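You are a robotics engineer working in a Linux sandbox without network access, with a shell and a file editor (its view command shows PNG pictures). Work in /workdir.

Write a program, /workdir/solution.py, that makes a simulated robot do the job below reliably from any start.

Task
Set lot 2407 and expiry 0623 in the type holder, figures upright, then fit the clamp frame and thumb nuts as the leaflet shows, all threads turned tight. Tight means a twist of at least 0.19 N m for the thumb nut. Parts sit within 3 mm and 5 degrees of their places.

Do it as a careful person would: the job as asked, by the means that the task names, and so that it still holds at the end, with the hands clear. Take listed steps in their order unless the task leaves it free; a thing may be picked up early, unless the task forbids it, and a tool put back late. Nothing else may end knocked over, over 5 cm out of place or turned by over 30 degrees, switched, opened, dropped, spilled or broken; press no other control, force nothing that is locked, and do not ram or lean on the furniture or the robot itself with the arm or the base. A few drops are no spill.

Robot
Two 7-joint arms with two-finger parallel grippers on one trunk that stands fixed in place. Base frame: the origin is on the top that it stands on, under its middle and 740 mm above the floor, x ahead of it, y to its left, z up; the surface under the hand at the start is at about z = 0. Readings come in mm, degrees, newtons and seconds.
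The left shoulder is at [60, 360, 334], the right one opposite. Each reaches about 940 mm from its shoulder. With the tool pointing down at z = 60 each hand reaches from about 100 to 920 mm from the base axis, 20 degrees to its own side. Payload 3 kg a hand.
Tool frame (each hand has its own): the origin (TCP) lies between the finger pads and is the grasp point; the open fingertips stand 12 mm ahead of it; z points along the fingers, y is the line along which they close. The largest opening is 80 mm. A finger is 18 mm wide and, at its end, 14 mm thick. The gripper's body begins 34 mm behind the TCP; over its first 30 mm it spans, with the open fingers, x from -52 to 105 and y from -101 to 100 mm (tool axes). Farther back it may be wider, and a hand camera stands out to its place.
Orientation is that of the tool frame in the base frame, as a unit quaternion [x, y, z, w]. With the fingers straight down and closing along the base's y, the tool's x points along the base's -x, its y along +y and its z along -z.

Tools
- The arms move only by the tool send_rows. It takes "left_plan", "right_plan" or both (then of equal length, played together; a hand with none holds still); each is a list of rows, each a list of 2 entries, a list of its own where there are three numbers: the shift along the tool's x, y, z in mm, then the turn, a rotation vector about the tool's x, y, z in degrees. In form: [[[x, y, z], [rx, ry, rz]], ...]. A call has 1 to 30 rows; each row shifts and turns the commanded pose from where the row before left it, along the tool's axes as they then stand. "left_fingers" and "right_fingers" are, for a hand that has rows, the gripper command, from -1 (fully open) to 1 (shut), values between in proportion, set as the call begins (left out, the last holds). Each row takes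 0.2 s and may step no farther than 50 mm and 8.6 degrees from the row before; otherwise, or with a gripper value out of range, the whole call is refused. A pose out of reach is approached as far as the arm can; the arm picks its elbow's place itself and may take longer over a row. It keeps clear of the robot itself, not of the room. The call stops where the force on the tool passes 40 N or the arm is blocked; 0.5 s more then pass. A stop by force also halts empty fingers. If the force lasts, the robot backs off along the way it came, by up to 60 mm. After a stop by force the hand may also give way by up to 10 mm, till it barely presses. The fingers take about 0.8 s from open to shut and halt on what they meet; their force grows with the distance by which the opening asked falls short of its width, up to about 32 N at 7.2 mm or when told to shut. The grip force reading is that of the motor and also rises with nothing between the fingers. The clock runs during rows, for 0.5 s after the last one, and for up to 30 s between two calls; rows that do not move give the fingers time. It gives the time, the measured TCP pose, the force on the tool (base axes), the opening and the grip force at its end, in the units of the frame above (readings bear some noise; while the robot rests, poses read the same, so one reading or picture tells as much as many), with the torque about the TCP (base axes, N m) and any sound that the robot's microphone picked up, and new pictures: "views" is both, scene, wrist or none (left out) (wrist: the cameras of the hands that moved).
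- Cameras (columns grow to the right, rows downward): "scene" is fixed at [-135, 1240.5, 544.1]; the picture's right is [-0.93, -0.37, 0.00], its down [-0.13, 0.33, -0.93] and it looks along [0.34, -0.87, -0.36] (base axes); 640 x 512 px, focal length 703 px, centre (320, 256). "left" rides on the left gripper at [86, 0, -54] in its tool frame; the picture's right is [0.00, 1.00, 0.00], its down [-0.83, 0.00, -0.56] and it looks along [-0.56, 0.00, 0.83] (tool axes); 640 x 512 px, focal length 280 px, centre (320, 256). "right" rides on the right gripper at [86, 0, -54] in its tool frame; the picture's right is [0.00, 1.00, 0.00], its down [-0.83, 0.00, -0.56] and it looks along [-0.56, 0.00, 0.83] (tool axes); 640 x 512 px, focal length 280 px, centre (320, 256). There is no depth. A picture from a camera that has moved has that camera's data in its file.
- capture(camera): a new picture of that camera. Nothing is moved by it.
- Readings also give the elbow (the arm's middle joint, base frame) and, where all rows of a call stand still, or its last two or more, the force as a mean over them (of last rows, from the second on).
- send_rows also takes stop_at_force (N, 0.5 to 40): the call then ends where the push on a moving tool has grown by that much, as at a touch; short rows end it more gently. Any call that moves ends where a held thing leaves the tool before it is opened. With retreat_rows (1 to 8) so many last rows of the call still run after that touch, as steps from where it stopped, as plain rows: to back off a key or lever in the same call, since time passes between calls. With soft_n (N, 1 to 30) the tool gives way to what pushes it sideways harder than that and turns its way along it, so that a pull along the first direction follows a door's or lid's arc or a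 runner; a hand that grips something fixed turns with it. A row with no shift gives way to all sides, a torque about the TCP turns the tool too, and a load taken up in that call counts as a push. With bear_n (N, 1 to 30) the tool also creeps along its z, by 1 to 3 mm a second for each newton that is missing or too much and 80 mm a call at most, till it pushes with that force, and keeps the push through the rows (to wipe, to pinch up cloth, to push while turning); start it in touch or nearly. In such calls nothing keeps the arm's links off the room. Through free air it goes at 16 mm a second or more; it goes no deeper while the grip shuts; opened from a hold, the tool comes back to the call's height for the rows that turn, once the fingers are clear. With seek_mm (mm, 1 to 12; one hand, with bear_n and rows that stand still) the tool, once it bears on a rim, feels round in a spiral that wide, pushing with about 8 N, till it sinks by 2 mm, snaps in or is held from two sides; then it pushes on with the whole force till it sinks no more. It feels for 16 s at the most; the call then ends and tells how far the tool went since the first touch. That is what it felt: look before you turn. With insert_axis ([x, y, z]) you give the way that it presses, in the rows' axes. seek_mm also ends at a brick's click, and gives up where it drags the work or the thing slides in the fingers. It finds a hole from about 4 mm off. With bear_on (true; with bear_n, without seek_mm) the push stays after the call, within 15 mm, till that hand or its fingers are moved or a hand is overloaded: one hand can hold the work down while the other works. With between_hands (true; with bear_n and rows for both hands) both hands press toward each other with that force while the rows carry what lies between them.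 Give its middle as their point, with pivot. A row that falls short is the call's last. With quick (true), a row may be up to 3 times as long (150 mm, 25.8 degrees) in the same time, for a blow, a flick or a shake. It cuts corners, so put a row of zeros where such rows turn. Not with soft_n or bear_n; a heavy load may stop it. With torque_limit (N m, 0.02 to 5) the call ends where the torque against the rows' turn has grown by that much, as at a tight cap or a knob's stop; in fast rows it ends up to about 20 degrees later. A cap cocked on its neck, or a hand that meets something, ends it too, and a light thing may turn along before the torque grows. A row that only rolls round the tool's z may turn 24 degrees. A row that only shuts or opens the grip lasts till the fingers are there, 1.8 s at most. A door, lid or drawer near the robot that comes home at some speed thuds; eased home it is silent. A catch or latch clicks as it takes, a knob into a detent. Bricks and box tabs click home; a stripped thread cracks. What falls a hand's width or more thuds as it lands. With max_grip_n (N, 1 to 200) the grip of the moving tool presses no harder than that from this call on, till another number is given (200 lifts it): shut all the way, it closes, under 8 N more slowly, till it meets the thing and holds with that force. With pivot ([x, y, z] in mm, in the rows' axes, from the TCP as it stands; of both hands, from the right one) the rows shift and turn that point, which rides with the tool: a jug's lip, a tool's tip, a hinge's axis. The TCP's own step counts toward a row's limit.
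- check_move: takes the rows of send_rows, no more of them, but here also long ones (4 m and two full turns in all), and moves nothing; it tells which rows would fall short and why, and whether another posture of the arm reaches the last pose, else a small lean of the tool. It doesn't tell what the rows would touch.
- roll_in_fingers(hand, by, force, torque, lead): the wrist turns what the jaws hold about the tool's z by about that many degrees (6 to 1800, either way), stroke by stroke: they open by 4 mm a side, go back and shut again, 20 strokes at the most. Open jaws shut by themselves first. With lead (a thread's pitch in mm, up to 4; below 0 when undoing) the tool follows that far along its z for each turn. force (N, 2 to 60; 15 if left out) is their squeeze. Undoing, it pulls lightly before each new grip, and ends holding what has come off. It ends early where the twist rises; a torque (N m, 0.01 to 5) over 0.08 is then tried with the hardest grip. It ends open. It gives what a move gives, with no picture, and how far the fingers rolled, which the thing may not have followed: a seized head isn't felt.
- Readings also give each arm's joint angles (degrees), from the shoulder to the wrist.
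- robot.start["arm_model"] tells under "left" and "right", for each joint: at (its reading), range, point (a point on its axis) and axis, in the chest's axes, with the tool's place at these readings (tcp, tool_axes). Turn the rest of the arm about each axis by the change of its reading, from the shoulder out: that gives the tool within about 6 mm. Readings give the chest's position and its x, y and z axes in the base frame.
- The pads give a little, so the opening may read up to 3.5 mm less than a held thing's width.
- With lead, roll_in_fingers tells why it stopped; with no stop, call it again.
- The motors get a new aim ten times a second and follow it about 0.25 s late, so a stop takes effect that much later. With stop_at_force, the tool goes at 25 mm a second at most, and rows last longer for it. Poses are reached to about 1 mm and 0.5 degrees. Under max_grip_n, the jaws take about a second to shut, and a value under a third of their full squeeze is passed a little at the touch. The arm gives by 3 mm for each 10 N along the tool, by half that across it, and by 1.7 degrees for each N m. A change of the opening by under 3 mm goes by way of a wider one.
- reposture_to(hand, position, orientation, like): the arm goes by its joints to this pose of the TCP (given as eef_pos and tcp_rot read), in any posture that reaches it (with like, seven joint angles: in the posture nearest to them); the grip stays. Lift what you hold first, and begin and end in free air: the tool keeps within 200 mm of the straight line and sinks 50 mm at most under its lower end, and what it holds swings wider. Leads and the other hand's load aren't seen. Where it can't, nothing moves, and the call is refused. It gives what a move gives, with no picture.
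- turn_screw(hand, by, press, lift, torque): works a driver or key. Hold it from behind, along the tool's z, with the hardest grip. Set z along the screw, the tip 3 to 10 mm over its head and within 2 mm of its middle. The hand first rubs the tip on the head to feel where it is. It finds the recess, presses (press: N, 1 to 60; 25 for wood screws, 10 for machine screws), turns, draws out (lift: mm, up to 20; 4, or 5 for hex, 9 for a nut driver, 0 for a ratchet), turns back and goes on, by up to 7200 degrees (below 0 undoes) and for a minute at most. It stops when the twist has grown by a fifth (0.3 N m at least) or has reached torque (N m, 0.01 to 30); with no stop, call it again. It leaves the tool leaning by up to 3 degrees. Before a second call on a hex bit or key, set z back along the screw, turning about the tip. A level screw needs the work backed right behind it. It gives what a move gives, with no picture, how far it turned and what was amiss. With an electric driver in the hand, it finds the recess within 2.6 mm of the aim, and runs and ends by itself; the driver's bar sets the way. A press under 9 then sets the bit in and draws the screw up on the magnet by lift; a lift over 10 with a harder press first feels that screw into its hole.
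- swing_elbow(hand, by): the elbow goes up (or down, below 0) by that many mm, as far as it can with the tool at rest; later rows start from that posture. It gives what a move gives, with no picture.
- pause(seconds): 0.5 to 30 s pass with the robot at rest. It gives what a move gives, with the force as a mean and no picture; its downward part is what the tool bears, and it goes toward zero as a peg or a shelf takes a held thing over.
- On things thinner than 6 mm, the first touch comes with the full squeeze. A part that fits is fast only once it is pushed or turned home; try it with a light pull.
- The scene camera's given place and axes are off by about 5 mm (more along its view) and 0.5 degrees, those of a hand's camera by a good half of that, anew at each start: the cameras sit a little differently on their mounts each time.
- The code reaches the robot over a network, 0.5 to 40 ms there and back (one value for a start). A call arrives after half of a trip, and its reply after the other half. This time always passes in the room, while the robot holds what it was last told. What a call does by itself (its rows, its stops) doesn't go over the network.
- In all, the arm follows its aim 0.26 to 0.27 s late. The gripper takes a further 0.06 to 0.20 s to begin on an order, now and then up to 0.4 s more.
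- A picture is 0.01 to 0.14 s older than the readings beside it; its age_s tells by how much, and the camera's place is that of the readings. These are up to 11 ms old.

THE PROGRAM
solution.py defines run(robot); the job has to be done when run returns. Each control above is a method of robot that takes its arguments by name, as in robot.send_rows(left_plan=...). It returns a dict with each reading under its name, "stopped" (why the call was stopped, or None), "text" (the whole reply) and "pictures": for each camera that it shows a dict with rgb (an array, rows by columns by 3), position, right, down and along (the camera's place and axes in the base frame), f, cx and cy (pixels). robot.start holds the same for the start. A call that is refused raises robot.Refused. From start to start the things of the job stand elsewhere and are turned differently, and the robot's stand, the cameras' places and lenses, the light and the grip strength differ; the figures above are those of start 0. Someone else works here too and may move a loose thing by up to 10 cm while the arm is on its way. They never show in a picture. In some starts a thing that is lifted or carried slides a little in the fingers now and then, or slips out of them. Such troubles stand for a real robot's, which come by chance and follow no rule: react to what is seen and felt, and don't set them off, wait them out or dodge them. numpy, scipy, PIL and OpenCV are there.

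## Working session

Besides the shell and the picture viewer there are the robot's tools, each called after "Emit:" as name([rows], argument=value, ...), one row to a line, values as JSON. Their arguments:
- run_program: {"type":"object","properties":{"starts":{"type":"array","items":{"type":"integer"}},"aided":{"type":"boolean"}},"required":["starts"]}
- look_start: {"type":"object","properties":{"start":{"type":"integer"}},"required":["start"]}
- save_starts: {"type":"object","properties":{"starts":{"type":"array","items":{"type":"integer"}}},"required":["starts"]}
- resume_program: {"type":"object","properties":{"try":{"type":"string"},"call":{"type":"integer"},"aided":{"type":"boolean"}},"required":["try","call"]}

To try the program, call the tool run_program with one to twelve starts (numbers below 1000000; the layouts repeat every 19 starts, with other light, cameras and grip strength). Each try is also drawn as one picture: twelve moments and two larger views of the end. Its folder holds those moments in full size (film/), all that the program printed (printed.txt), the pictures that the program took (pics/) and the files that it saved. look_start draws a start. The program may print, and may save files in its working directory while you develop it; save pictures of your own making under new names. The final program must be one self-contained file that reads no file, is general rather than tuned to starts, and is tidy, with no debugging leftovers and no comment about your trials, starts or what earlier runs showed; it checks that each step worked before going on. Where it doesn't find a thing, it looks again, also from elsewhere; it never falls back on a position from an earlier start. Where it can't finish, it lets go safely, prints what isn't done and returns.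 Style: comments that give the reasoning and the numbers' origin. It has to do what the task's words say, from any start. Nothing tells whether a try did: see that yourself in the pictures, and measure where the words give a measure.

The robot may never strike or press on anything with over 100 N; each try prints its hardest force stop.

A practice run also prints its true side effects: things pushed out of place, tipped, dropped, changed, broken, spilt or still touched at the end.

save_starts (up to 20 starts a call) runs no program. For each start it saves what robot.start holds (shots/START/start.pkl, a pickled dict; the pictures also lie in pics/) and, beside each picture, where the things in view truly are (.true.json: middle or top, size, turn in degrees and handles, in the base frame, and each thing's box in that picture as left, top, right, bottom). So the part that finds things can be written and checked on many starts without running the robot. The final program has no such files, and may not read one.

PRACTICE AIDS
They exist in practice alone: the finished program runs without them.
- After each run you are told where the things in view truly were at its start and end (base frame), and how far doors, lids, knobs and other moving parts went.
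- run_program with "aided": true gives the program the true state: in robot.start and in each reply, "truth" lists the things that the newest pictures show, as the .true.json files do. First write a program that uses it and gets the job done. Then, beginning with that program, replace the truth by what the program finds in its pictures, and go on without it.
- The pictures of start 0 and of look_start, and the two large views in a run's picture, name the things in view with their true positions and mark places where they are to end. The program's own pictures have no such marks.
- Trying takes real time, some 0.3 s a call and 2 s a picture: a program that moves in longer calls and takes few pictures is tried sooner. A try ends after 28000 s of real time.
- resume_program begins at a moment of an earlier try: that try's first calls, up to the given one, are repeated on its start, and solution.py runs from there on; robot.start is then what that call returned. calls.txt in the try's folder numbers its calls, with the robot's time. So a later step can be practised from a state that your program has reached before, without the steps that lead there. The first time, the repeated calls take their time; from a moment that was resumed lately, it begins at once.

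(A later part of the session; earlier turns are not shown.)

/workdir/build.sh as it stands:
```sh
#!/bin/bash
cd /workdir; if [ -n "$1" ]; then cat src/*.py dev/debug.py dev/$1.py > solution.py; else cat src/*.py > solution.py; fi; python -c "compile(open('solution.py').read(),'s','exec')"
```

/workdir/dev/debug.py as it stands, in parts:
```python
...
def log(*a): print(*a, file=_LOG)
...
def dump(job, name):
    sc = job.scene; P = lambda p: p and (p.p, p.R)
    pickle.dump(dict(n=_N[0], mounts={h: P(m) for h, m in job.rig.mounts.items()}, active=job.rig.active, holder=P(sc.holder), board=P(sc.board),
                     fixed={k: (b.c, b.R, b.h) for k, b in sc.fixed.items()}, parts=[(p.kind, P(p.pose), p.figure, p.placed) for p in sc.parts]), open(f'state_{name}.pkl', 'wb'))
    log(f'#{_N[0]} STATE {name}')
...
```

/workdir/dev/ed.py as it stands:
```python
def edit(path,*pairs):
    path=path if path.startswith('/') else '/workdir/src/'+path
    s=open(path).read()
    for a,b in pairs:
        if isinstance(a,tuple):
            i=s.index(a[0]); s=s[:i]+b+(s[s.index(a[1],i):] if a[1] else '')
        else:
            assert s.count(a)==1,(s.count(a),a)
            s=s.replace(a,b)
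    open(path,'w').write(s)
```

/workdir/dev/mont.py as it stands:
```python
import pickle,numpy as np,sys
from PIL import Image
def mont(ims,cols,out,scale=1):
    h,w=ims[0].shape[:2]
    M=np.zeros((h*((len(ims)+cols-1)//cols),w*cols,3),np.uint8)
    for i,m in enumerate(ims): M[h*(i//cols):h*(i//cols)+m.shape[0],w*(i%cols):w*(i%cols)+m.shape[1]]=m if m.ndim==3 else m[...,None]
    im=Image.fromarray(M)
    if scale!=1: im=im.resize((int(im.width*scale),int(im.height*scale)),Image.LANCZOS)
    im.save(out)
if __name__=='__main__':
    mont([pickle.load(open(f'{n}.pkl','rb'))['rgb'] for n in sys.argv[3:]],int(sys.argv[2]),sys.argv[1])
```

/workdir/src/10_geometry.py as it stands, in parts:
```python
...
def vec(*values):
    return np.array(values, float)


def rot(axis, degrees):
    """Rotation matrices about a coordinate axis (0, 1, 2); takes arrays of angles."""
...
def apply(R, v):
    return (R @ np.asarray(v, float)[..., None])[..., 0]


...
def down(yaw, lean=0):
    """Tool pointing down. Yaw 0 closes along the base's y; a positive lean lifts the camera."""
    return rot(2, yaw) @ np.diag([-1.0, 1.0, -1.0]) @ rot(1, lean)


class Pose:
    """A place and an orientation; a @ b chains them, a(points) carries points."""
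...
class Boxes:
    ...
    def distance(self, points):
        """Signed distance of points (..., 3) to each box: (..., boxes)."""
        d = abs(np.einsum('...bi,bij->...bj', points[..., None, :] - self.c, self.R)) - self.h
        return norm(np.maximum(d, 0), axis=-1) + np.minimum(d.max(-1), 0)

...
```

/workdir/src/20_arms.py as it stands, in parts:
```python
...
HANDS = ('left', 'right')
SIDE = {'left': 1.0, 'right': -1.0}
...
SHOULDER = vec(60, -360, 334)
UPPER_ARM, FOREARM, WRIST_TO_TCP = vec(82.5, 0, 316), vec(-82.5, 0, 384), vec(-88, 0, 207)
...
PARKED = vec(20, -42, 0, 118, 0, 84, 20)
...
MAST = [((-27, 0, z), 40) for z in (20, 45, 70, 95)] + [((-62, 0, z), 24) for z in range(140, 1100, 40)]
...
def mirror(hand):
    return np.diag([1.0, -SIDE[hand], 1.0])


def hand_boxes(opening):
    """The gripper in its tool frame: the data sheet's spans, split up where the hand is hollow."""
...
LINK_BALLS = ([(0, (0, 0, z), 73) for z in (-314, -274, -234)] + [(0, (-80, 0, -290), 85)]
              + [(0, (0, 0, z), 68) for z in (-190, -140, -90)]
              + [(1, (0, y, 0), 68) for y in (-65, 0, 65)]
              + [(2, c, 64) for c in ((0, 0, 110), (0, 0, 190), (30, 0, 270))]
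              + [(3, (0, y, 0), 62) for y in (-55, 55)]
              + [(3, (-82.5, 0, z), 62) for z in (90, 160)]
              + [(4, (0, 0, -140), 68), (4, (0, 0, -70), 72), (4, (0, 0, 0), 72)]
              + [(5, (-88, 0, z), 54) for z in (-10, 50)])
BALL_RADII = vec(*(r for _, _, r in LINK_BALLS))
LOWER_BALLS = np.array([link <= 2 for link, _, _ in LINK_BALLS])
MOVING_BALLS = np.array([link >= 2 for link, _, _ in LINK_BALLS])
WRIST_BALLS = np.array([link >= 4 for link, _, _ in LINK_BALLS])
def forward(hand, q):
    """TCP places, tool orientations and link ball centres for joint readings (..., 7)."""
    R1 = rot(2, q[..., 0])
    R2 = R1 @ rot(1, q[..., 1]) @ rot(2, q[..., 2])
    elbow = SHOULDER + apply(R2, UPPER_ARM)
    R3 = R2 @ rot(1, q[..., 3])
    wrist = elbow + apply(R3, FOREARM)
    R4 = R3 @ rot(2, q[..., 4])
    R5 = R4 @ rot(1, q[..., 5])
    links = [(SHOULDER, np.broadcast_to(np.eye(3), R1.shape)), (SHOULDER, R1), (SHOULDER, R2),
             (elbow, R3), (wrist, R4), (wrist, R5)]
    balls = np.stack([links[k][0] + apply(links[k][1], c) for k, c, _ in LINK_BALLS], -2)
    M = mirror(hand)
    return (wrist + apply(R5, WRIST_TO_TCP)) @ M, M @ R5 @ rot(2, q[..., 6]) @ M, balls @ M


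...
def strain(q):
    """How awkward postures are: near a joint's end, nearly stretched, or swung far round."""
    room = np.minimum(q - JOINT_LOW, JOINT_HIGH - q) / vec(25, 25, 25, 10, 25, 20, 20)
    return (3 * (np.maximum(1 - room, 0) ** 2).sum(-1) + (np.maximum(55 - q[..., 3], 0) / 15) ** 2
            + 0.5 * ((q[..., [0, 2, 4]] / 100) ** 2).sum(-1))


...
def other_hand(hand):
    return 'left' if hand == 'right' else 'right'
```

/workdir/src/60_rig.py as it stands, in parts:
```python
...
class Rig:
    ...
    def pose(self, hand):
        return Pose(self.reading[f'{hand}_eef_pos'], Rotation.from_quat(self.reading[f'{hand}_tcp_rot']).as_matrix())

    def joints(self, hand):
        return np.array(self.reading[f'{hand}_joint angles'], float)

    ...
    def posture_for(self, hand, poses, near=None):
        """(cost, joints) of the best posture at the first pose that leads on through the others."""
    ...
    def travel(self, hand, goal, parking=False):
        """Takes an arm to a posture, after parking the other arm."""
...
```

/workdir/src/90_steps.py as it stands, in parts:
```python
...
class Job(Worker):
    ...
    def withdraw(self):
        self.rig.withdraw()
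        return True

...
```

```bash
cd /workdir && grep -a REFUSED runs/*/log.txt | cut -c1-200 | sort -u | head -40; cat > /tmp/a.py <<'E'
import sys; sys.path.insert(0,'/workdir/dev')
from dv import *
def detail(hand,q):
    q=np.array(q,float)[None]; p,R,balls=forward(hand,q)
    other_p,_,ob=forward(other_hand(hand),PARKED)
    mast=np.array([c for c,_ in MAST]); mr=np.array([r for _,r in MAST])
    lower,lr=balls[0,LOWER_BALLS],BALL_RADII[LOWER_BALLS]
    g=hand_boxes(30)
    d1=norm(balls[0,MOVING_BALLS,None]-mast,axis=-1)-BALL_RADII[MOVING_BALLS,None]-mr
    d2=norm(balls[0,WRIST_BALLS,None]-lower,axis=-1)-BALL_RADII[WRIST_BALLS,None]-lr
    d3=g.distance((lower-p[0])@R[0])-lr[:,None]
    d4=g.distance((mast-p[0])@R[0])-mr[:,None]
    f=lambda d:(round(d.min()),tuple(map(int,np.unravel_index(d.argmin(),d.shape))))
    print(hand,q[0],p[0].round(),'links-mast',f(d1),'wrist-lower',f(d2),'grip-lower',f(d3),'grip-mast',f(d4),'strain',strain(q).round(2))
if __name__=='__main__':
    for q in ([-31,22,82,152,-34,39,-75],[-45,28,85,157,-52,38,-126],[-51,31,86,160,-60,38,-152],[-58,32,87,163,-67,35,-179]): detail('right',q)
E
python /tmp/a.py
```

```text
runs/010_start10/log.txt:REFUSED [  3. -20.   2. 130.   1.  70.   4.] [ 25. -55.   0. 125.   0.  75.  25.] reposture_to was refused: it found no way there; nothing moved
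runs/010_start10/log.txt:REFUSED [  4. -18.   1. 160.   3.  73.   3.] [ 25. -55.   0. 125.   0.  75.  25.] reposture_to was refused: it found no way there; nothing moved
runs/010_start10/log.txt:REFUSED [  8.  -7.   5. 117.   1.  70.  12.] [ 25. -55.   0. 125.   0.  75.  25.] reposture_to was refused: it found no way there; nothing moved
runs/010_start10/log.txt:REFUSED [ 16. -31.   3. 121.   1.  73.  19.] [ 25. -55.   0. 125.   0.  75.  25.] reposture_to was refused: it found no way there; nothing moved
runs/010_start10/log.txt:REFUSED [ 27. -29.  14. 145. -15.  44. -34.] [ 25. -55.   0. 125.   0.  75.  25.] reposture_to was refused: it found no way there; nothing moved
runs/010_start10/log.txt:REFUSED [ 29.  -2.  28. 164. -31.  14. -93.] [ 25. -55.   0. 125.   0.  75.  25.] reposture_to was refused: it found no way there; nothing moved
runs/010_start10/log.txt:REFUSED [ 34. -14.  10. 124. -11.  52. -38.] [ 25. -55.   0. 125.   0.  75.  25.] reposture_to was refused: it found no way there; nothing moved
runs/010_start10/log.txt:REFUSED [ 37. -22.  11. 139. -19.  41.  29.] [ 25. -55.   0. 125.   0.  75.  25.] reposture_to was refused: it found no way there; nothing moved
runs/010_start11/log.txt:REFUSED [   9.   26.   42.  160.  -80.   -3. -188.] [ -47.   45.   90.  165.  -64.   33. -177.] reposture_to was refused: it found no way there; nothing moved
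runs/010_start11/log.txt:REFUSED [  4. -18.   1. 160.   3.  73.   3.] [ 25. -55.   0. 125.   0.  75.  25.] reposture_to was refused: it found no way there; nothing moved
runs/010_start11/log.txt:REFUSED [  7. -26.  -1. 145.   0.  44.  -2.] [ 25. -55.   0. 125.   0.  75.  25.] reposture_to was refused: it found no way there; nothing moved
runs/010_start11/log.txt:REFUSED [ -1. -27.   1. 136.   0.  71.  -0.] [ 25. -55.   0. 125.   0.  75.  25.] reposture_to was refused: it found no way there; nothing moved
runs/010_start11/log.txt:REFUSED [ -19.   36.   66.  162.  -72.   15. -182.] [ -33.   41.   78.  163.  -68.   24. -180.] reposture_to was refused: it found no way there; nothing moved
runs/010_start11/log.txt:REFUSED [ -19.   36.   66.  162.  -72.   15. -182.] [ -47.   45.   90.  165.  -64.   33. -177.] reposture_to was refused: it found no way there; nothing moved
runs/010_start11/log.txt:REFUSED [ -41.   76.   79.  162.  -89.   57. -172.] [ -44.   60.   85.  163.  -77.   45. -174.] reposture_to was refused: it found no way there; nothing moved
runs/010_start11/log.txt:REFUSED [ -41.   76.   79.  162.  -89.   57. -172.] [ -47.   45.   90.  165.  -64.   33. -177.] reposture_to was refused: it found no way there; nothing moved
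runs/010_start11/log.txt:REFUSED [ 24. -30.   4. 118.   1.  74.  27.] [ 25. -55.   0. 125.   0.  75.  25.] reposture_to was refused: it found no way there; nothing moved
runs/010_start11/log.txt:REFUSED [ 25.  -6.   6. 112.   1.  74.  30.] [ 25. -55.   0. 125.   0.  75.  25.] reposture_to was refused: it found no way there; nothing moved
runs/010_start11/log.txt:REFUSED [ 31. -21.  16. 134. -19.  52. -27.] [ 25. -55.   0. 125.   0.  75.  25.] reposture_to was refused: it found no way there; nothing moved
runs/010_start11/log.txt:REFUSED [-10.   3.  -2. 165.   1.  12. -29.] [ 25. -55.   0. 125.   0.  75.  25.] reposture_to was refused: it found no way there; nothing moved
runs/010_start13/log.txt:REFUSED [  4. -18.   1. 160.   3.  73.   3.] [ 25. -55.   0. 125.   0.  75.  25.] reposture_to was refused: it found no way there; nothing moved
runs/010_start13/log.txt:REFUSED [ 11. -22.   6. 131.   2.  70.  16.] [ 25. -55.   0. 125.   0.  75.  25.] reposture_to was refused: it found no way there; nothing moved
runs/010_start13/log.txt:REFUSED [ 19. -12.   5. 122.   1.  70.  24.] [ 25. -55.   0. 125.   0.  75.  25.] reposture_to was refused: it found no way there; nothing moved
runs/010_start13/log.txt:REFUSED [ 21. -33.   3. 123.   1.  72.  24.] [ 25. -55.   0. 125.   0.  75.  25.] reposture_to was refused: it found no way there; nothing moved
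runs/010_start13/log.txt:REFUSED [ 25. -27.  21. 142. -17.  47. -28.] [ 25. -55.   0. 125.   0.  75.  25.] reposture_to was refused: it found no way there; nothing moved
runs/010_start13/log.txt:REFUSED [ 26.   1.  41. 159. -33.  19. -82.] [ 25. -55.   0. 125.   0.  75.  25.] reposture_to was refused: it found no way there; nothing moved
runs/010_start13/log.txt:REFUSED [ 26. -27.  20. 142. -17.  47. -28.] [ 25. -55.   0. 125.   0.  75.  25.] reposture_to was refused: it found no way there; nothing moved
runs/010_start16/log.txt:REFUSED [  4. -18.   1. 159.   3.  73.   3.] [ 25. -55.   0. 125.   0.  75.  25.] reposture_to was refused: it found no way there; nothing moved
runs/010_start16/log.txt:REFUSED [  5. -16.   2. 126.   1.  70.   7.] [ 25. -55.   0. 125.   0.  75.  25.] reposture_to was refused: it found no way there; nothing moved
runs/010_start16/log.txt:REFUSED [ 14.   4.   7. 103.  -0.  73.  21.] [ 25. -55.   0. 125.   0.  75.  25.] reposture_to was refused: it found no way there; nothing moved
runs/010_start16/log.txt:REFUSED [ 20. -26.   4. 114.  -0.  74.  23.] [ 25. -55.   0. 125.   0.  75.  25.] reposture_to was refused: it found no way there; nothing moved
runs/010_start16/log.txt:REFUSED [ 27. -29.  14. 144. -16.  45. -34.] [ 25. -55.   0. 125.   0.  75.  25.] reposture_to was refused: it found no way there; nothing moved
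runs/010_start16/log.txt:REFUSED [ 29.  -2.  28. 164. -31.  14. -93.] [ 25. -55.   0. 125.   0.  75.  25.] reposture_to was refused: it found no way there; nothing moved
runs/010_start17/log.txt:REFUSED [  4.  -8.   3. 117.   0.  70.   8.] [ 25. -55.   0. 125.   0.  75.  25.] reposture_to was refused: it found no way there; nothing moved
runs/010_start17/log.txt:REFUSED [  4. -18.   1. 159.   3.  73.   3.] [ 25. -55.   0. 125.   0.  75.  25.] reposture_to was refused: it found no way there; nothing moved
runs/010_start17/log.txt:REFUSED [  5.  -5.   1. 114.   0.  71.   6.] [ 25. -55.   0. 125.   0.  75.  25.] reposture_to was refused: it found no way there; nothing moved
runs/010_start17/log.txt:REFUSED [ 14. -30.   1. 120.   0.  73.  15.] [ 25. -55.   0. 125.   0.  75.  25.] reposture_to was refused: it found no way there; nothing moved
runs/010_start17/log.txt:REFUSED [ 14. -31.   2. 121.   1.  73.  16.] [ 25. -55.   0. 125.   0.  75.  25.] reposture_to was refused: it found no way there; nothing moved
runs/010_start17/log.txt:REFUSED [ 27. -29.  14. 144. -15.  45. -35.] [ 25. -55.   0. 125.   0.  75.  25.] reposture_to was refused: it found no way there; nothing moved
runs/010_start17/log.txt:REFUSED [ 29.  -2.  27. 164. -31.  14. -94.] [ 25. -55.   0. 125.   0.  75.  25.] reposture_to was refused: it found no way there; nothing moved
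right [-31.  22.  82. 152. -34.  39. -75.] [264. -35. 116.] links-mast (254, (9, 9)) wrist-lower (111, (1, 9)) grip-lower (184, (9, 0)) grip-mast (204, (3, 1)) strain [0.44]
right [ -45.   28.   85.  157.  -52.   38. -126.] [286. -84. 104.] links-mast (275, (11, 3)) wrist-lower (84, (1, 9)) grip-lower (191, (9, 5)) grip-mast (184, (3, 1)) strain [0.6]
right [ -51.   31.   86.  160.  -60.   38. -152.] [ 285. -107.   98.] links-mast (274, (11, 3)) wrist-lower (69, (1, 9)) grip-lower (179, (9, 5)) grip-mast (189, (3, 0)) strain [0.68]
right [ -58.   32.   87.  163.  -67.   35. -179.] [ 288. -125.   96.] links-mast (281, (11, 3)) wrist-lower (52, (1, 9)) grip-lower (150, (9, 5)) grip-mast (196, (3, 0)) strain [0.77]
```

View /tmp/v/a.png

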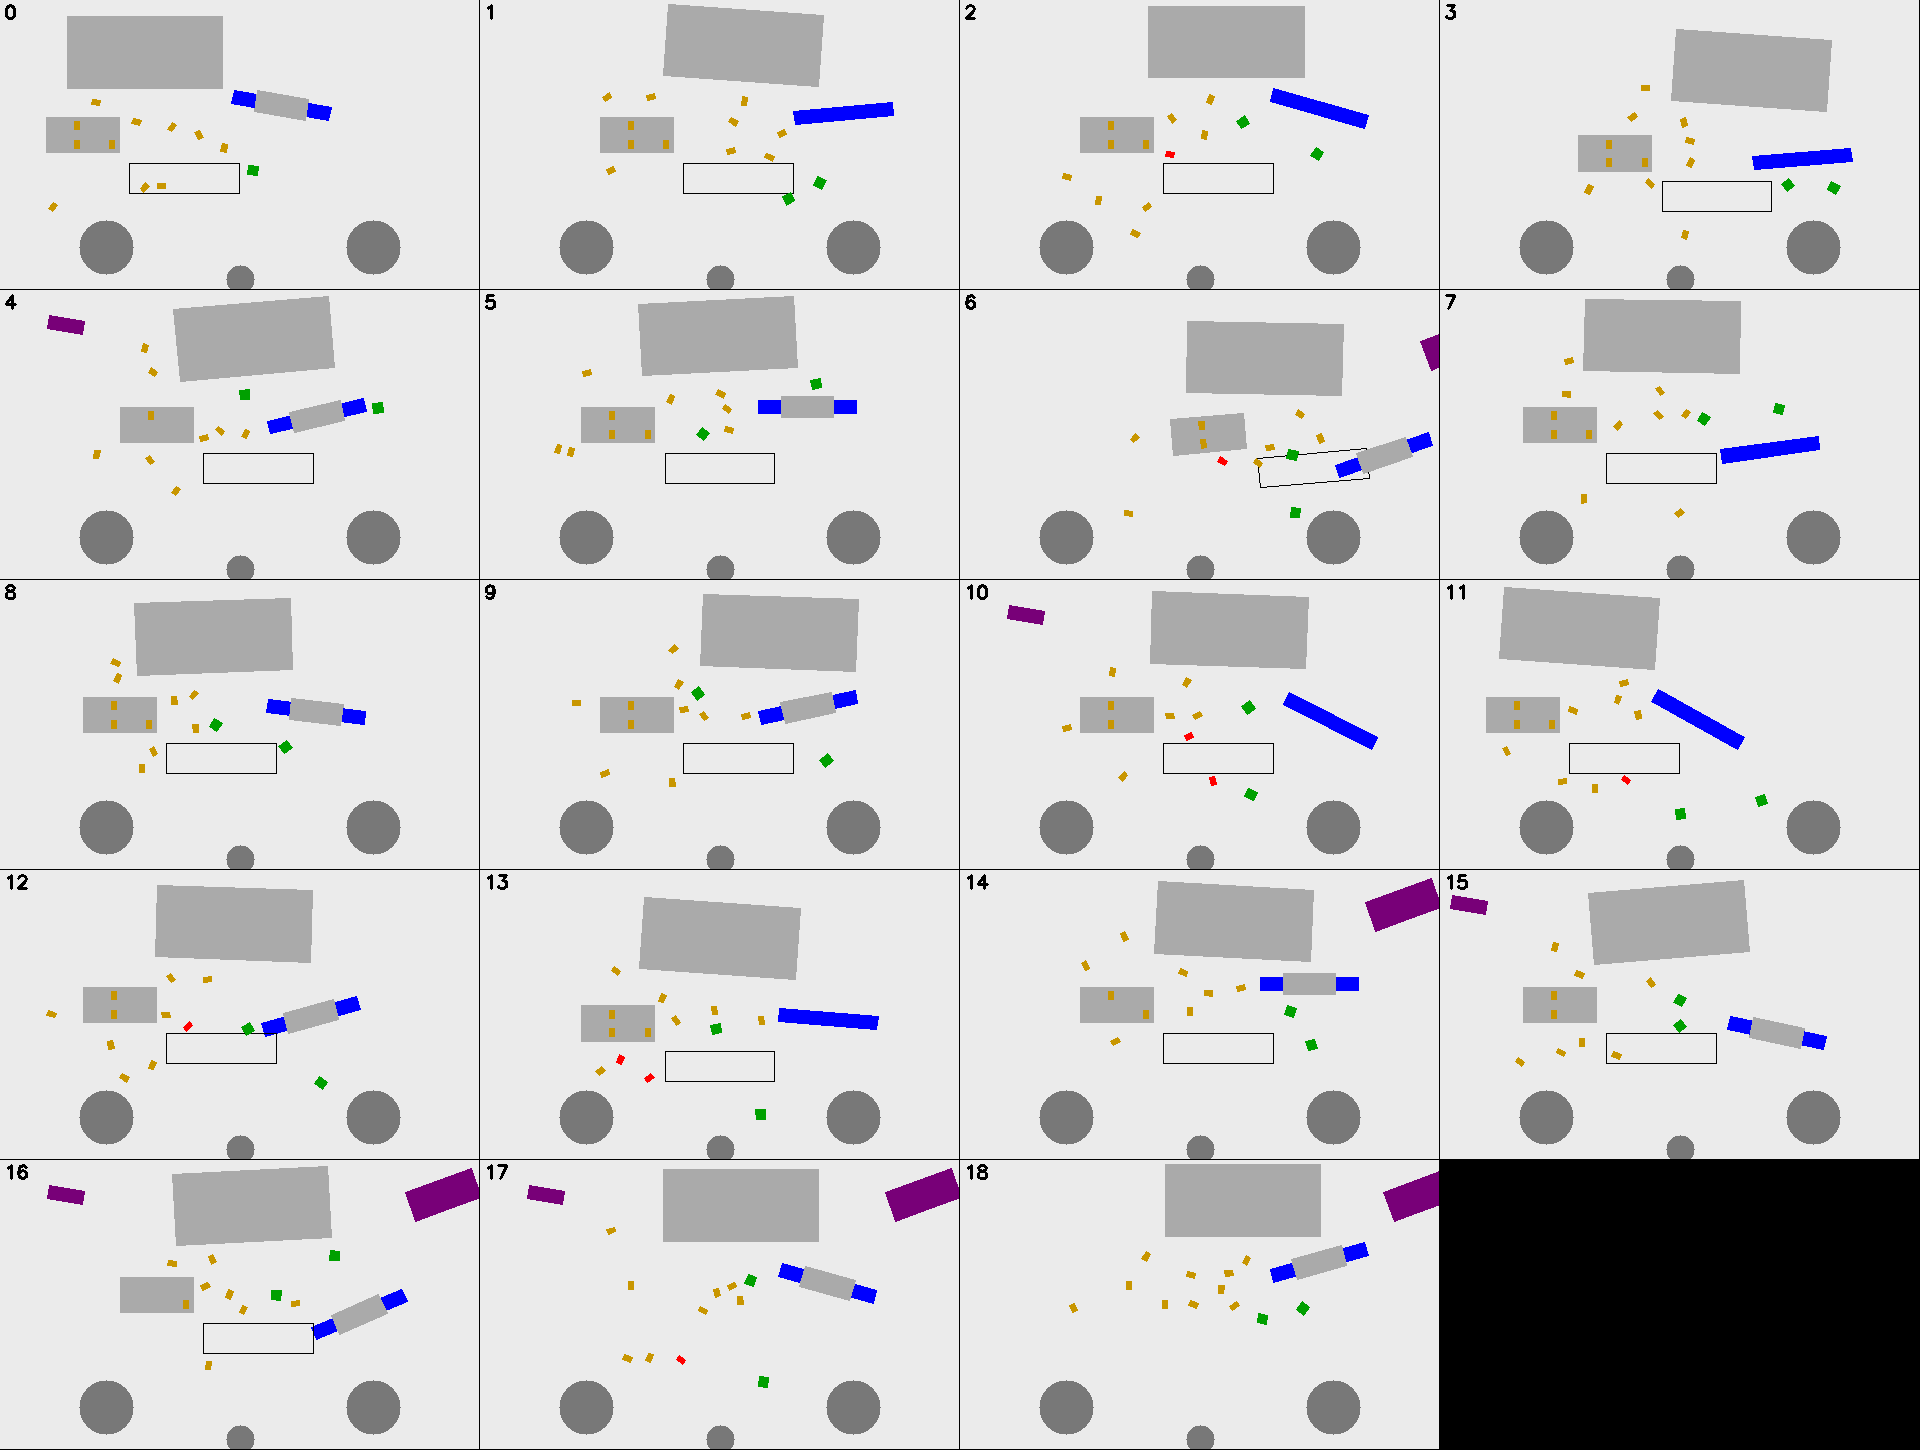

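```bash
cd /workdir && grep -a REFUSED runs/*/log.txt | grep -av '25. -55' | cut -c1-170 | sort -u | head -40; cat > /tmp/b.py <<'E'
import sys; sys.path.insert(0,'/workdir/dev')
from dv import *
def frames(q):
    R1=rot(2,q[0]); R2=R1@rot(1,q[1])@rot(2,q[2]); el=SHOULDER+R2@UPPER_ARM; R3=R2@rot(1,q[3]); w=el+R3@FOREARM; R4=R3@rot(2,q[4]); return R1,w,R4
for tag,qs in (('refused',[[-58,32,87,163,-67,35,-179],[-47,45,90,165,-64,33,-177],[-33,41,78,163,-68,24,-180],[-44,60,85,163,-77,45,-174]]),('ok',[[-19,36,66,162,-72,15,-182],[-41,76,79,162,-89,57,-172],[9,26,42,160,-80,-3,-188],[-51,31,86,160,-60,38,-152],[29,-2,28,164,-31,14,-93],[-10,3,-2,165,1,12,-29]])):
  for q in qs:
    R1,w,R4=frames(vec(*q)); out=[]
    for s in (-1,1):
        b=w+R4@vec(0,s*82,0)
        out.append([round(norm(b-SHOULDER-R1@vec(0,y,0))-50-55) for y in (-80,0,80)])
    print(tag,q,out, (R1.T@(w-SHOULDER)).round())
E
python /tmp/b.py
```

```text
runs/010_start11/log.txt:REFUSED [   9.   26.   42.  160.  -80.   -3. -188.] [ -47.   45.   90.  165.  -64.   33. -177.] reposture_to was refused: it found no way there; 
runs/010_start11/log.txt:REFUSED [ -19.   36.   66.  162.  -72.   15. -182.] [ -33.   41.   78.  163.  -68.   24. -180.] reposture_to was refused: it found no way there; 
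runs/010_start11/log.txt:REFUSED [ -19.   36.   66.  162.  -72.   15. -182.] [ -47.   45.   90.  165.  -64.   33. -177.] reposture_to was refused: it found no way there; 
runs/010_start11/log.txt:REFUSED [ -41.   76.   79.  162.  -89.   57. -172.] [ -44.   60.   85.  163.  -77.   45. -174.] reposture_to was refused: it found no way there; 
runs/010_start11/log.txt:REFUSED [ -41.   76.   79.  162.  -89.   57. -172.] [ -47.   45.   90.  165.  -64.   33. -177.] reposture_to was refused: it found no way there; 
runs/010_start6/log.txt:REFUSED [  67.    3.  -81.  164. -143.  -22.   41.] [  27.    2.  -39.  164. -147.  -21.   46.] reposture_to was refused: it found no way there; n
runs/010_start6/log.txt:REFUSED [  67.    3.  -81.  164. -143.  -22.   41.] [  47.    3.  -60.  164. -145.  -22.   44.] reposture_to was refused: it found no way there; n
runs/010_start6/log.txt:REFUSED [  67.    3.  -81.  164. -143.  -22.   41.] [  57.    3.  -70.  164. -144.  -22.   42.] reposture_to was refused: it found no way there; n
runs/010_start6/log.txt:REFUSED [  67.    3.  -81.  164. -143.  -22.   41.] [ -14.    1.    2.  163. -151.  -21.   51.] reposture_to was refused: it found no way there; n
runs/010_start6/log.txt:REFUSED [ -38.    0.   32.  162. -112.   -2.   40.] [ -14.    1.    2.  163. -151.  -21.   51.] reposture_to was refused: it found no way there; n
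runs/010_start6/log.txt:REFUSED [ -39.    1.   28.  162. -152.  -21.   53.] [ -14.    1.    2.  163. -151.  -21.   51.] reposture_to was refused: it found no way there; n
runs/010_start6/log.txt:REFUSED [ -39.    1.   28.  162. -152.  -21.   53.] [ -26.    1.   15.  163. -152.  -21.   52.] reposture_to was refused: it found no way there; n
runs/010_start6/log.txt:REFUSED [ -39.    1.   28.  163. -145.  -18.   48.] [ -14.    1.    2.  163. -151.  -21.   51.] reposture_to was refused: it found no way there; n
runs/010_start6/log.txt:REFUSED [ -39.    1.   28.  163. -150.  -20.   50.] [ -14.    1.    2.  163. -151.  -21.   51.] reposture_to was refused: it found no way there; n
runs/010_start6/log.txt:REFUSED [ -39.    1.   28.  163. -150.  -20.   50.] [ -26.    1.   15.  163. -150.  -20.   50.] reposture_to was refused: it found no way there; n
runs/010_start6/log.txt:REFUSED [ -39.    1.   28.  163. -151.  -20.   53.] [ -14.    1.    2.  163. -151.  -21.   51.] reposture_to was refused: it found no way there; n
runs/010_start6/log.txt:REFUSED [ -39.    1.   28.  163. -151.  -20.   53.] [ -26.    1.   15.  163. -151.  -20.   52.] reposture_to was refused: it found no way there; n
runs/010_start6/log.txt:REFUSED [ -39.    1.   28.  163. -152.  -20.   53.] [ -14.    1.    2.  163. -151.  -21.   51.] reposture_to was refused: it found no way there; n
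runs/010_start6/log.txt:REFUSED [ -39.    1.   28.  163. -152.  -20.   53.] [ -26.    1.   15.  163. -151.  -20.   52.] reposture_to was refused: it found no way there; n
runs/010_start6/log.txt:REFUSED [ -40.    0.   28.  164. -147.  -19.   49.] [ -14.    1.    2.  163. -151.  -21.   51.] reposture_to was refused: it found no way there; n
runs/010_start6/log.txt:REFUSED [ -40.    0.   29.  164. -138.  -16.   44.] [ -14.    1.    2.  163. -151.  -21.   51.] reposture_to was refused: it found no way there; n
runs/010_start6/log.txt:REFUSED [ -40.   -0.   29.  164. -126.  -11.   38.] [ -14.    1.    2.  163. -151.  -21.   51.] reposture_to was refused: it found no way there; n
runs/010_start6/log.txt:REFUSED [-31.  -1.  41. 161.   8.  54.   3.] [ -14.    1.    2.  163. -151.  -21.   51.] reposture_to was refused: it found no way there; nothing 
runs/010_start6/log.txt:REFUSED [-36.  -0.  35. 162. -71.  17.  27.] [ -14.    1.    2.  163. -151.  -21.   51.] reposture_to was refused: it found no way there; nothing 
runs/013_start1/log.txt:REFUSED reposture_to [  7. -20.  39. 154.   7.  58. -66.] [-45.  30.  82. 158. -62.  34.   3.] reposture_to was refused: it found no way there; no
runs/019_start2/log.txt:REFUSED reposture_to [ -45.   28.   85.  157.  -52.   38. -126.] [ -58.   32.   87.  163.  -67.   35. -179.] reposture_to was refused: it found no
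runs/019_start2/log.txt:REFUSED reposture_to [ -51.   31.   86.  160.  -60.   38. -152.] [ -58.   32.   87.  163.  -67.   35. -179.] reposture_to was refused: it found no
runs/019_start2/log.txt:REFUSED reposture_to [-31.  22.  82. 152. -34.  39. -75.] [ -58.   32.   87.  163.  -67.   35. -179.] reposture_to was refused: it found no way th
refused [-58, 32, 87, 163, -67, 35, -179] [[322, 242, 163], [183, 105, 29]] [ -2. 273. -31.]
refused [-47, 45, 90, 165, -64, 33, -177] [[310, 230, 151], [173, 96, 22]] [-24. 262. -24.]
refused [-33, 41, 78, 163, -68, 24, -180] [[320, 243, 167], [182, 104, 28]] [ 25. 268. -58.]
refused [-44, 60, 85, 163, -77, 45, -174] [[325, 246, 167], [178, 99, 23]] [-12. 273. -34.]
ok [-19, 36, 66, 162, -72, 15, -182] [[322, 250, 182], [183, 107, 36]] [ 78. 255. -86.]
ok [-41, 76, 79, 162, -89, 57, -172] [[331, 253, 175], [180, 103, 28]] [-10. 274. -58.]
ok [9, 26, 42, 160, -80, -3, -188] [[318, 263, 217], [177, 115, 69]] [ 187.  195. -110.]
ok [-51, 31, 86, 160, -60, 38, -152] [[334, 256, 177], [206, 127, 50]] [  9. 291. -25.]
ok [29, -2, 28, 164, -31, 14, -93] [[241, 212, 201], [198, 136, 89]] [237. 126. -22.]
ok [-10, 3, -2, 165, 1, 12, -29] [[155, 170, 206], [203, 172, 163]] [259.  -9. -47.]
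```

```bash
cd /workdir && for s in 1 2 0 13; do ls -l --time-style=full-iso runs/019_start$s/ | awk '{print $7,$9}' | tr '\n' ' '; echo; done; ls -l --time-style=full-iso solution.py; du -sh runs; df -h /workdir | tail -1; cat shots/13/pics/*scene*.true.json | head -c 1500
```

```text
  00:00:00.000000000 calls.txt 21:12:50.478062015 film 00:00:00.000000000 film.png 21:12:24.082063201 log.txt 21:12:20.980534147 pics 21:12:24.050063202 printed.txt 20:59:13.218122413 solution.py 21:12:24.082063201 views.pkl 
  00:00:00.000000000 calls.txt 21:15:19.102055341 film 00:00:00.000000000 film.png 21:14:52.662056528 log.txt 21:14:50.467830448 pics 21:14:52.638056529 printed.txt 20:59:12.960138677 solution.py 21:14:52.662056528 views.pkl 
  00:00:00.000000000 calls.txt 21:04:18.102085026 film 00:00:00.000000000 film.png 21:04:04.826085622 log.txt 21:03:25.055362361 pics 21:04:04.818761646 printed.txt 20:59:13.090025570 solution.py 21:04:04.826085622 views.pkl 
  00:00:00.000000000 calls.txt 21:07:52.162075412 film 00:00:00.000000000 film.png 21:07:35.042076181 log.txt 21:07:29.385708436 pics 21:07:35.026958230 printed.txt 20:59:11.651640403 solution.py 21:07:35.042076181 views.pkl 
-rw-r--r-- 1 agent agent 93931 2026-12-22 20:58:01.911322587 +0000 solution.py
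782M	runs
/dev/vda        252G  2.2G   79G   3% /
{"time_s": 0.0, "things": [{"name": "figure two type", "centre": [383.0, 156.0, 14.0], "size": [14.0, 22.0, 28.0], "yaw": -108.0, "tilt": 0, "foot_top_z": [0.0, 28.0], "box": [238, 218, 253, 236]}, {"name": "figure four type", "centre": [350.0, 15.0, 14.0], "size": [14.0, 22.0, 28.0], "yaw": 97.0, "tilt": 0, "foot_top_z": [0.0, 28.0], "box": [313, 258, 323, 275]}, {"name": "figure zero type", "centre": [457.0, 281.0, 14.0], "size": [14.0, 22.0, 28.0], "yaw": -34.0, "tilt": 0, "foot_top_z": [0.0, 28.0], "box": [187, 164, 202, 183]}, {"name": "figure seven type", "centre": [187.0, 323.0, 14.0], "size": [14.0, 22.0, 28.0], "yaw": -140.0, "tilt": 0, "foot_top_z": [0.0, 28.0], "box": [99, 292, 116, 309]}, {"name": "figure zero type", "centre": [168.0, 191.0, 10.0], "size": [14.0, 22.0, 28.0], "yaw": 41.0, "tilt": 102, "foot_top_z": [-3.0, 24.0], "box": [168, 326, 189, 343]}, {"name": "figure six type", "centre": [217.0, 269.0, 7.0], "size": [14.0, 22.0, 28.0], "yaw": 64.0, "tilt": 90, "foot_top_z": [0.0, 14.0], "box": [138, 285, 155, 304]}, {"name": "figure two type", "centre": [323.0, -112.0, 14.0], "size": [14.0, 22.0, 28.0], "yaw": 98.0, "tilt": 0, "foot_top_z": [0.0, 28.0], "box": [381, 294, 393, 311]}, {"name": "figure three type", "centre": [323.0, 119.0, 14.0], "size": [14.0, 22.0, 28.0], "yaw": -52.0, "tilt": 0, "foot_top_z": [0.0, 28.0], "box": [248, 254, 260, 273]}, {"name": "blue clamp frame", "centre": [327.0, -293.0, 18.0], "size": [266.0, 36.0, 8.0], "yaw": -95.0, "t
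```

```bash
cd /workdir && python - <<'E'
import sys; sys.path.insert(0,'/workdir/dev')
from ed import edit
edit('20_arms.py',("              + [(5, (-88, 0, z), 54)","              + [(4, (0, 75, -80), 48), (4, (0, 82, 0), 58)]  # the wrist is held from one side\n              + [(5, (-88, 0, z), 54)"),
("""    balls = np.stack([links[k][0] + apply(links[k][1], c) for k, c, _ in LINK_BALLS], -2)
    M = mirror(hand)
""","""    M = mirror(hand)  # the links themselves are alike on both arms, so they are mirrored twice
    balls = np.stack([links[k][0] + apply(links[k][1], M @ c) for k, c, _ in LINK_BALLS], -2)
"""))
E
cat > /tmp/c.py <<'E'
import sys; sys.path.insert(0,'/tmp')
from a import *
for q in [[-58,32,87,163,-67,35,-179],[-47,45,90,165,-64,33,-177],[-33,41,78,163,-68,24,-180],[-44,60,85,163,-77,45,-174],[-19,36,66,162,-72,15,-182],[-41,76,79,162,-89,57,-172],[9,26,42,160,-80,-3,-188],[-45,30,82,158,-62,34,3]]: detail('right',q)
for h in HANDS:
  for q in [[-14,1,2,163,-151,-21,51],[67,3,-81,164,-143,-22,41],[57,3,-70,164,-144,-22,42],[-39,1,28,162,-152,-21,53],[-26,1,15,163,-152,-21,52]]: detail(h,q)
E
python /tmp/c.py; grep -a -B3 -m3 'REFUSED.*-14. ' runs/010_start6/log.txt | cut -c1-200
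```

```text
right [ -58.   32.   87.  163.  -67.   35. -179.] [ 288. -125.   96.] links-mast (264, (11, 8)) wrist-lower (10, (3, 9)) grip-lower (150, (9, 5)) grip-mast (196, (3, 0)) strain [0.77]
right [ -47.   45.   90.  165.  -64.   33. -177.] [177. -42. 131.] links-mast (201, (13, 8)) wrist-lower (2, (3, 9)) grip-lower (143, (9, 5)) grip-mast (106, (3, 0)) strain [0.75]
right [ -33.   41.   78.  163.  -68.   24. -180.] [153. -27. 103.] links-mast (180, (13, 3)) wrist-lower (9, (3, 9)) grip-lower (154, (9, 5)) grip-mast (73, (3, 0)) strain [0.59]
right [ -44.   60.   85.  163.  -77.   45. -174.] [169. -37. 123.] links-mast (194, (13, 7)) wrist-lower (4, (3, 9)) grip-lower (146, (9, 5)) grip-mast (96, (3, 0)) strain [0.75]
right [ -19.   36.   66.  162.  -72.   15. -182.] [132. -26.  76.] links-mast (149, (13, 3)) wrist-lower (15, (3, 9)) grip-lower (160, (2, 1)) grip-mast (51, (3, 0)) strain [0.5]
right [ -41.   76.   79.  162.  -89.   57. -172.] [147. -31. 103.] links-mast (175, (13, 7)) wrist-lower (8, (3, 9)) grip-lower (152, (9, 5)) grip-mast (71, (3, 0)) strain [0.81]
right [   9.   26.   42.  160.  -80.   -3. -188.] [113. -23.  59.] links-mast (126, (13, 3)) wrist-lower (43, (3, 9)) grip-lower (144, (2, 1)) grip-mast (49, (3, 2)) strain [0.41]
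right [-45.  30.  82. 158. -62.  34.   3.] [289. -83.  98.] links-mast (244, (11, 8)) wrist-lower (39, (3, 9)) grip-lower (178, (9, 5)) grip-mast (182, (3, 1)) strain [0.63]
left [ -14.    1.    2.  163. -151.  -21.   51.] [258. 324. 109.] links-mast (293, (0, 12)) wrist-lower (74, (5, 7)) grip-lower (29, (4, 0)) grip-mast (301, (3, 1)) strain [2.32]
left [  67.    3.  -81.  164. -143.  -22.   41.] [262. 324. 110.] links-mast (285, (1, 14)) wrist-lower (22, (5, 9)) grip-lower (33, (5, 0)) grip-mast (303, (3, 1)) strain [2.26]
left [  57.    3.  -70.  164. -144.  -22.   42.] [258. 321. 108.] links-mast (286, (1, 14)) wrist-lower (29, (5, 9)) grip-lower (29, (4, 0)) grip-mast (299, (3, 1)) strain [2.17]
left [ -39.    1.   28.  162. -152.  -21.   53.] [266. 323. 111.] links-mast (294, (0, 12)) wrist-lower (50, (5, 7)) grip-lower (36, (5, 0)) grip-mast (305, (3, 1)) strain [2.56]
left [ -26.    1.   15.  163. -152.  -21.   52.] [256. 322. 109.] links-mast (294, (0, 12)) wrist-lower (59, (5, 7)) grip-lower (28, (4, 0)) grip-mast (300, (3, 1)) strain [2.49]
right [ -14.    1.    2.  163. -151.  -21.   51.] [ 258. -324.  109.] links-mast (293, (0, 12)) wrist-lower (74, (5, 9)) grip-lower (29, (4, 0)) grip-mast (301, (3, 1)) strain [2.32]
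right [  67.    3.  -81.  164. -143.  -22.   41.] [ 262. -324.  110.] links-mast (285, (1, 14)) wrist-lower (22, (5, 7)) grip-lower (33, (5, 0)) grip-mast (303, (3, 1)) strain [2.26]
right [  57.    3.  -70.  164. -144.  -22.   42.] [ 258. -321.  108.] links-mast (286, (1, 14)) wrist-lower (29, (5, 7)) grip-lower (29, (4, 0)) grip-mast (299, (3, 1)) strain [2.17]
right [ -39.    1.   28.  162. -152.  -21.   53.] [ 266. -323.  111.] links-mast (294, (0, 12)) wrist-lower (50, (5, 9)) grip-lower (36, (5, 0)) grip-mast (305, (3, 1)) strain [2.56]
right [ -26.    1.   15.  163. -152.  -21.   52.] [ 256. -322.  109.] links-mast (294, (0, 12)) wrist-lower (59, (5, 9)) grip-lower (28, (4, 0)) grip-mast (300, (3, 1)) strain [2.49]
rep right [ 27.  -5.  17. 147.  26.  67.  27.] dq 0.5 t 32.0 1.1
rep right [  4. -18.   1. 159.   3.  73.   3.] dq 0.9 t 35.2 1.4
rep right [-35.  -2.  45. 161.   8.  54.   3.] dq 4.3 t 39.1 1.3
REFUSED [-31.  -1.  41. 161.   8.  54.   3.] [ -14.    1.    2.  163. -151.  -21.   51.] reposture_to was refused: it found no way there; nothing moved
rep right [-22.  -0.  22. 162. -72.  17.  27.] dq 13.9 t 43.0 1.8
REFUSED [-36.  -0.  35. 162. -71.  17.  27.] [ -14.    1.    2.  163. -151.  -21.   51.] reposture_to was refused: it found no way there; nothing moved
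rep right [ -25.    0.   19.  162. -111.   -2.   39.] dq 13.3 t 44.8 1.0
REFUSED [ -38.    0.   32.  162. -112.   -2.   40.] [ -14.    1.    2.  163. -151.  -21.   51.] reposture_to was refused: it found no way there; nothing moved
```

```bash
cd /workdir && cat dev/probe.py | head -60; ls runs/011_start1 runs/012_start1; head -c 2500 runs/011_start1/log.txt
```

```text
def run(robot):
    rig=Rig(robot,lambda:Boxes.spanning((-200,800,-800,800,-50,0)))
    def rep(h,q):
        q=np.array(q,float); q0=rig.joints(h); p,R,_=forward(h,q)
        qs=q0+np.linspace(0,1,20)[:,None]*(q-q0); g=self_gap(h,qs,rig.joints(other_hand(h)))
        try: rig.call('reposture_to',hand=h,position=p.tolist(),orientation=Rotation.from_matrix(R).as_quat().tolist(),like=q.tolist()); r=rig.joints(h)
        except Trouble as e: r=str(e)[26:]
        print('#',h,q0.round(),'->',q,p.round(),g.min().round(),r); return not isinstance(r,str)
    for hand in HANDS:
        start = rig.pose(hand)
        rig.line(hand, Pose((start.p[0] - 40, start.p[1], max(start.p[2], 340) + 60), start.R), 40)
    rep('left',PARKED)
    q0=rig.joints('right')
    for f in (1,.9,.75,.5,.25):
        if rep('right',(q0+f*(PARKED-q0)).round()): break
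    rep('right',PARKED)
    rep('right',[0,-55,0,125,0,75,0])
    rep('right',PARKED)
    rep('right',[30,0,10,140,0,40,40])
    rep('right',[0,-55,0,125,0,75,0])
    rep('right',[30,0,10,140,0,40,-150])
    rep('right',PARKED)
    rep('right',[59,45,20,100,-20,40,-87])
    rep('right',[0,-55,0,125,0,75,0])
    rep('right',PARKED)
runs/011_start1:
calls.txt
film
film.png
log.txt
pics
printed.txt
solution.py
state_slot0.pkl
state_slot1.pkl
state_slot2.pkl
state_survey.pkl
views.pkl

runs/012_start1:
calls.txt
film
film.png
log.txt
pics
printed.txt
solution.py
#6 photo 0 left t8.2
#9 photo 1 left t11.8
#11 photo 2 left t14.0
#13 photo 3 left t16.5
#16 photo 4 right t21.3
#19 photo 5 right t26.3
#21 photo 6 right t28.5
#23 photo 7 right t31.1
#25 photo 8 right t42.2
#27 photo 9 right t45.6
#29 photo 10 right t48.8
#32 photo 11 left t55.6
#34 photo 12 left t58.6
#36 photo 13 left t61.9
#36 STATE survey
[259.92 -49.83   0.  ] 0.08677682234242048 [('frame', None, [424.0, -334.0, 18.0]), ('type', '8', [340.0, 146.0, 21.0]), ('type', '5', [341.0, 241.0, 21.0]), ('type', '1', [391.0, 241.0, 21.0]), ('type', '2', [305.0, -134.0, 13.0]), ('type', '6', [323.0, -30.0, 13.0]), ('type', '2', [401.0, -35.0, 13.0]), ('type', '3', [369.0, -167.0, 13.0]), ('type', '7', [456.0, -66.0, 13.0]), ('type', '0', [468.0, 186.0, 13.0]), ('type', '0', [468.0, 305.0, 13.0]), ('type', '4', [270.0, 296.0, 13.0]), ('nut', None, [235.0, -270.0, 12.0]), ('nut', None, [193.0, -186.0, 12.0])]
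== slot 0 (np.float64(0.8251359486097273), 'left') 0.3
#39 photo 14 left t82.1
confirm type 2 0.91 [ 0.02 -0.29 -0.  ] -0.7
  lag [-0.27 -0.28  1.1 ] [ 0.22 -0.05 -0.  ]
  lag [ 0.26 -0.08 -1.6 ] [ 0.22 -0.05 -0.  ]
gripped 14.8 37.5 [ 0.26 -0.08 -1.6 ]
#45 photo 15 left t93.7
held 14.8
in hand 0.79 [ 0.73  0.03 -0.4 ] [ 0.01 -1.56  0.02]
   at 34 [-0.42  1.11 33.35] [-0.02  0.09 -0.11]
   at 22 [ 0.13 -0.26 22.25] [0.06 0.16 0.38]
   at 15 [ 0.31 -0.99 14.35] [-0.02 -0.4  -0.11]
#49 t98.8 send_rows {'bear_n': 8} p [260.   20.8  47.3] F [-0.9  1.8  3.4] T [0.04 0.01 0.  ] gap 14.8 | 
   borne [ 0.41 -0.19  0.65] [-0.02 -0.39 -0.27]
#52 photo 16 left t103.2
confirm type 2 0.93 [ 0.15 -0.23  0.  ] -0.2
#52 STATE slot0
== slot 1 (np.float64(1.7219092636263582), 'right') 0.3
#59 photo 17 right t116.0
confirm type 4 0.91 [-0.49 -0.48 -0.  ] 1.2
  lag [ 1.05 -0.61 -0.9 ] [-0.09 -0.14  0.22]
  lag [-1.35  0.88  0.5 ] [0.45 0.1  0.08]
gripped 15.5 38.3 [-1.4   0.97  0.5 ]
#65 photo 18 right t128.2
held 15.5
in hand 0.81 [-0.95  0.01  0.91] [ 0.04 -1.33 -0.02]
   at 34 [ 0.32 -0.34 33.77] [-0.13  0.28 -0.23]
   at 22 [ 0.27  0.9  22.67] [-0.05 -0.28 -0.23]
   at 15 [-0.03 -0.5  14.27] [-0.05 -0.28  0.26]
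#69 t133.2 send_rows {'bear_n': 8} p [260.5   4.2  52.5] F [ 0.4  2.1 -1. ] T [ 0.1   0.   -0.04] gap 15.5 | 
   borne [0.77 0.97 6.58] [ 0.12 -0.28  0.1 ]
#70 t141.6 send_rows {'bear_n': 10, 'seek_mm': 3} p [259.4   3.8  45. ] F [-0.2  0.2  2.2] T [-0.01  0.    0.03] gap 15.5 | the right tool went since the first touch: [-0.7, -0.1, 0.1] stopped in row 6 (right hand
```

```bash
cd /workdir && sed -i 's/(4, (0, 82, 0), 58)/(4, (0, 82, 0), 44)/; s/(4, (0, 75, -80), 48)/(4, (0, 70, -80), 42)/' src/20_arms.py && cat > dev/probe.py <<'E'
def run(robot):
    job = Job(robot); rig = job.rig; rig.withdraw(); out = []
    for hand in HANDS:
        base = vec(60, -360 * SIDE[hand], 0)
        for yaw, lean in product(range(-180, 180, 30), (0, 35)):
            start = Pose((280, -200 * SIDE[hand], 130), down(yaw, lean))
            found = rig.posture_for(hand, [start, Pose((200, -300 * SIDE[hand], 60), start.R)]) or rig.posture_for(hand, [start])
            if not found: continue
            try: rig.travel(hand, found[1])
            except Trouble as e: log('no', hand, yaw, lean, e); continue
            for a in (25, 0, -25, -55):
                d = rot(2, -a * SIDE[hand]) @ X
                poses = [rig.pose(hand)] + [Pose(base + r * d + 25 * Z, start.R) for r in range(235, 89, -5)]
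                rows = [rig.rows(p, q, 4000, 360)[0] for p, q in zip(poses, poses[1:])]
                text = robot.check_move(**{f'{hand}_plan': rows})['text']
                out.append((hand, yaw, lean, a, rig.joints(hand), [(p.p, p.R) for p in poses[1:]], text))
                log(hand, yaw, lean, a, text[:600].replace('\n', ' '))
    pickle.dump(out, open('probe.pkl', 'wb'))
E
./build.sh probe
```

```text
(no output)
```

Emit:
run_program(starts=[1], aided=true)

```text
start 1: the program ran to its end; ended at 138 s after 247 calls; force stops 0; side effects: none; picture: runs/020_start1/film.png
truly, at the start (base frame, mm): figure two type middle [305.0, -134.0, 14.0], turned -25.0 degrees; figure four type middle [269.0, 295.0, 14.0], turned 26.0 degrees; figure zero type middle [467.0, 305.0, 14.0], turned -146.0 degrees; figure seven type middle [456.0, -66.0, 14.0], turned 83.0 degrees; figure zero type middle [467.0, 186.0, 14.0], turned -168.0 degrees; figure six type middle [322.0, -30.0, 14.0], turned 10.0 degrees; figure two type middle [401.0, -36.0, 14.0], turned 144.0 degrees; figure three type middle [369.0, -168.0, 14.0], turned 25.0 degrees; blue clamp frame middle [423.0, -334.0, 18.0], turned -85.0 degrees; thumb nut middle [235.0, -270.0, 9.0], turned -27.0 degrees; thumb nut middle [193.0, -185.0, 9.0], turned -150.0 degrees; code leaflet middle [606.0, -64.0, 133.0], turned -94.0 degrees; figure one type middle [390.0, 241.0, 22.0], turned -90.0 degrees; type board middle [365.0, 225.0, 7.0], turned -90.0 degrees; figure eight type middle [340.0, 145.0, 22.0], turned -90.0 degrees; figure five type middle [340.0, 241.0, 22.0], turned -90.0 degrees
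truly, at the end (base frame, mm): figure two type middle [305.0, -134.0, 14.0], turned -25.0 degrees; figure four type middle [269.0, 295.0, 14.0], turned 26.0 degrees; figure zero type middle [467.0, 305.0, 14.0], turned -146.0 degrees; figure seven type middle [456.0, -66.0, 14.0], turned 83.0 degrees; figure zero type middle [467.0, 186.0, 14.0], turned -168.0 degrees; figure six type middle [322.0, -30.0, 14.0], turned 10.0 degrees; figure three type middle [369.0, -168.0, 14.0], turned 25.0 degrees; blue clamp frame middle [423.0, -334.0, 18.0], turned -85.0 degrees; thumb nut middle [235.0, -270.0, 9.0], turned -27.0 degrees; thumb nut middle [193.0, -185.0, 9.0], turned -150.0 degrees; figure five type middle [340.0, 241.0, 22.0], turned -90.0 degrees; figure eight type middle [340.0, 145.0, 22.0], turned -90.0 degrees; type board middle [365.0, 225.0, 7.0], turned -90.0 degrees; figure one type middle [390.0, 241.0, 22.0], turned -90.0 degrees; code leaflet middle [606.0, -64.0, 133.0], turned -94.0 degrees
```

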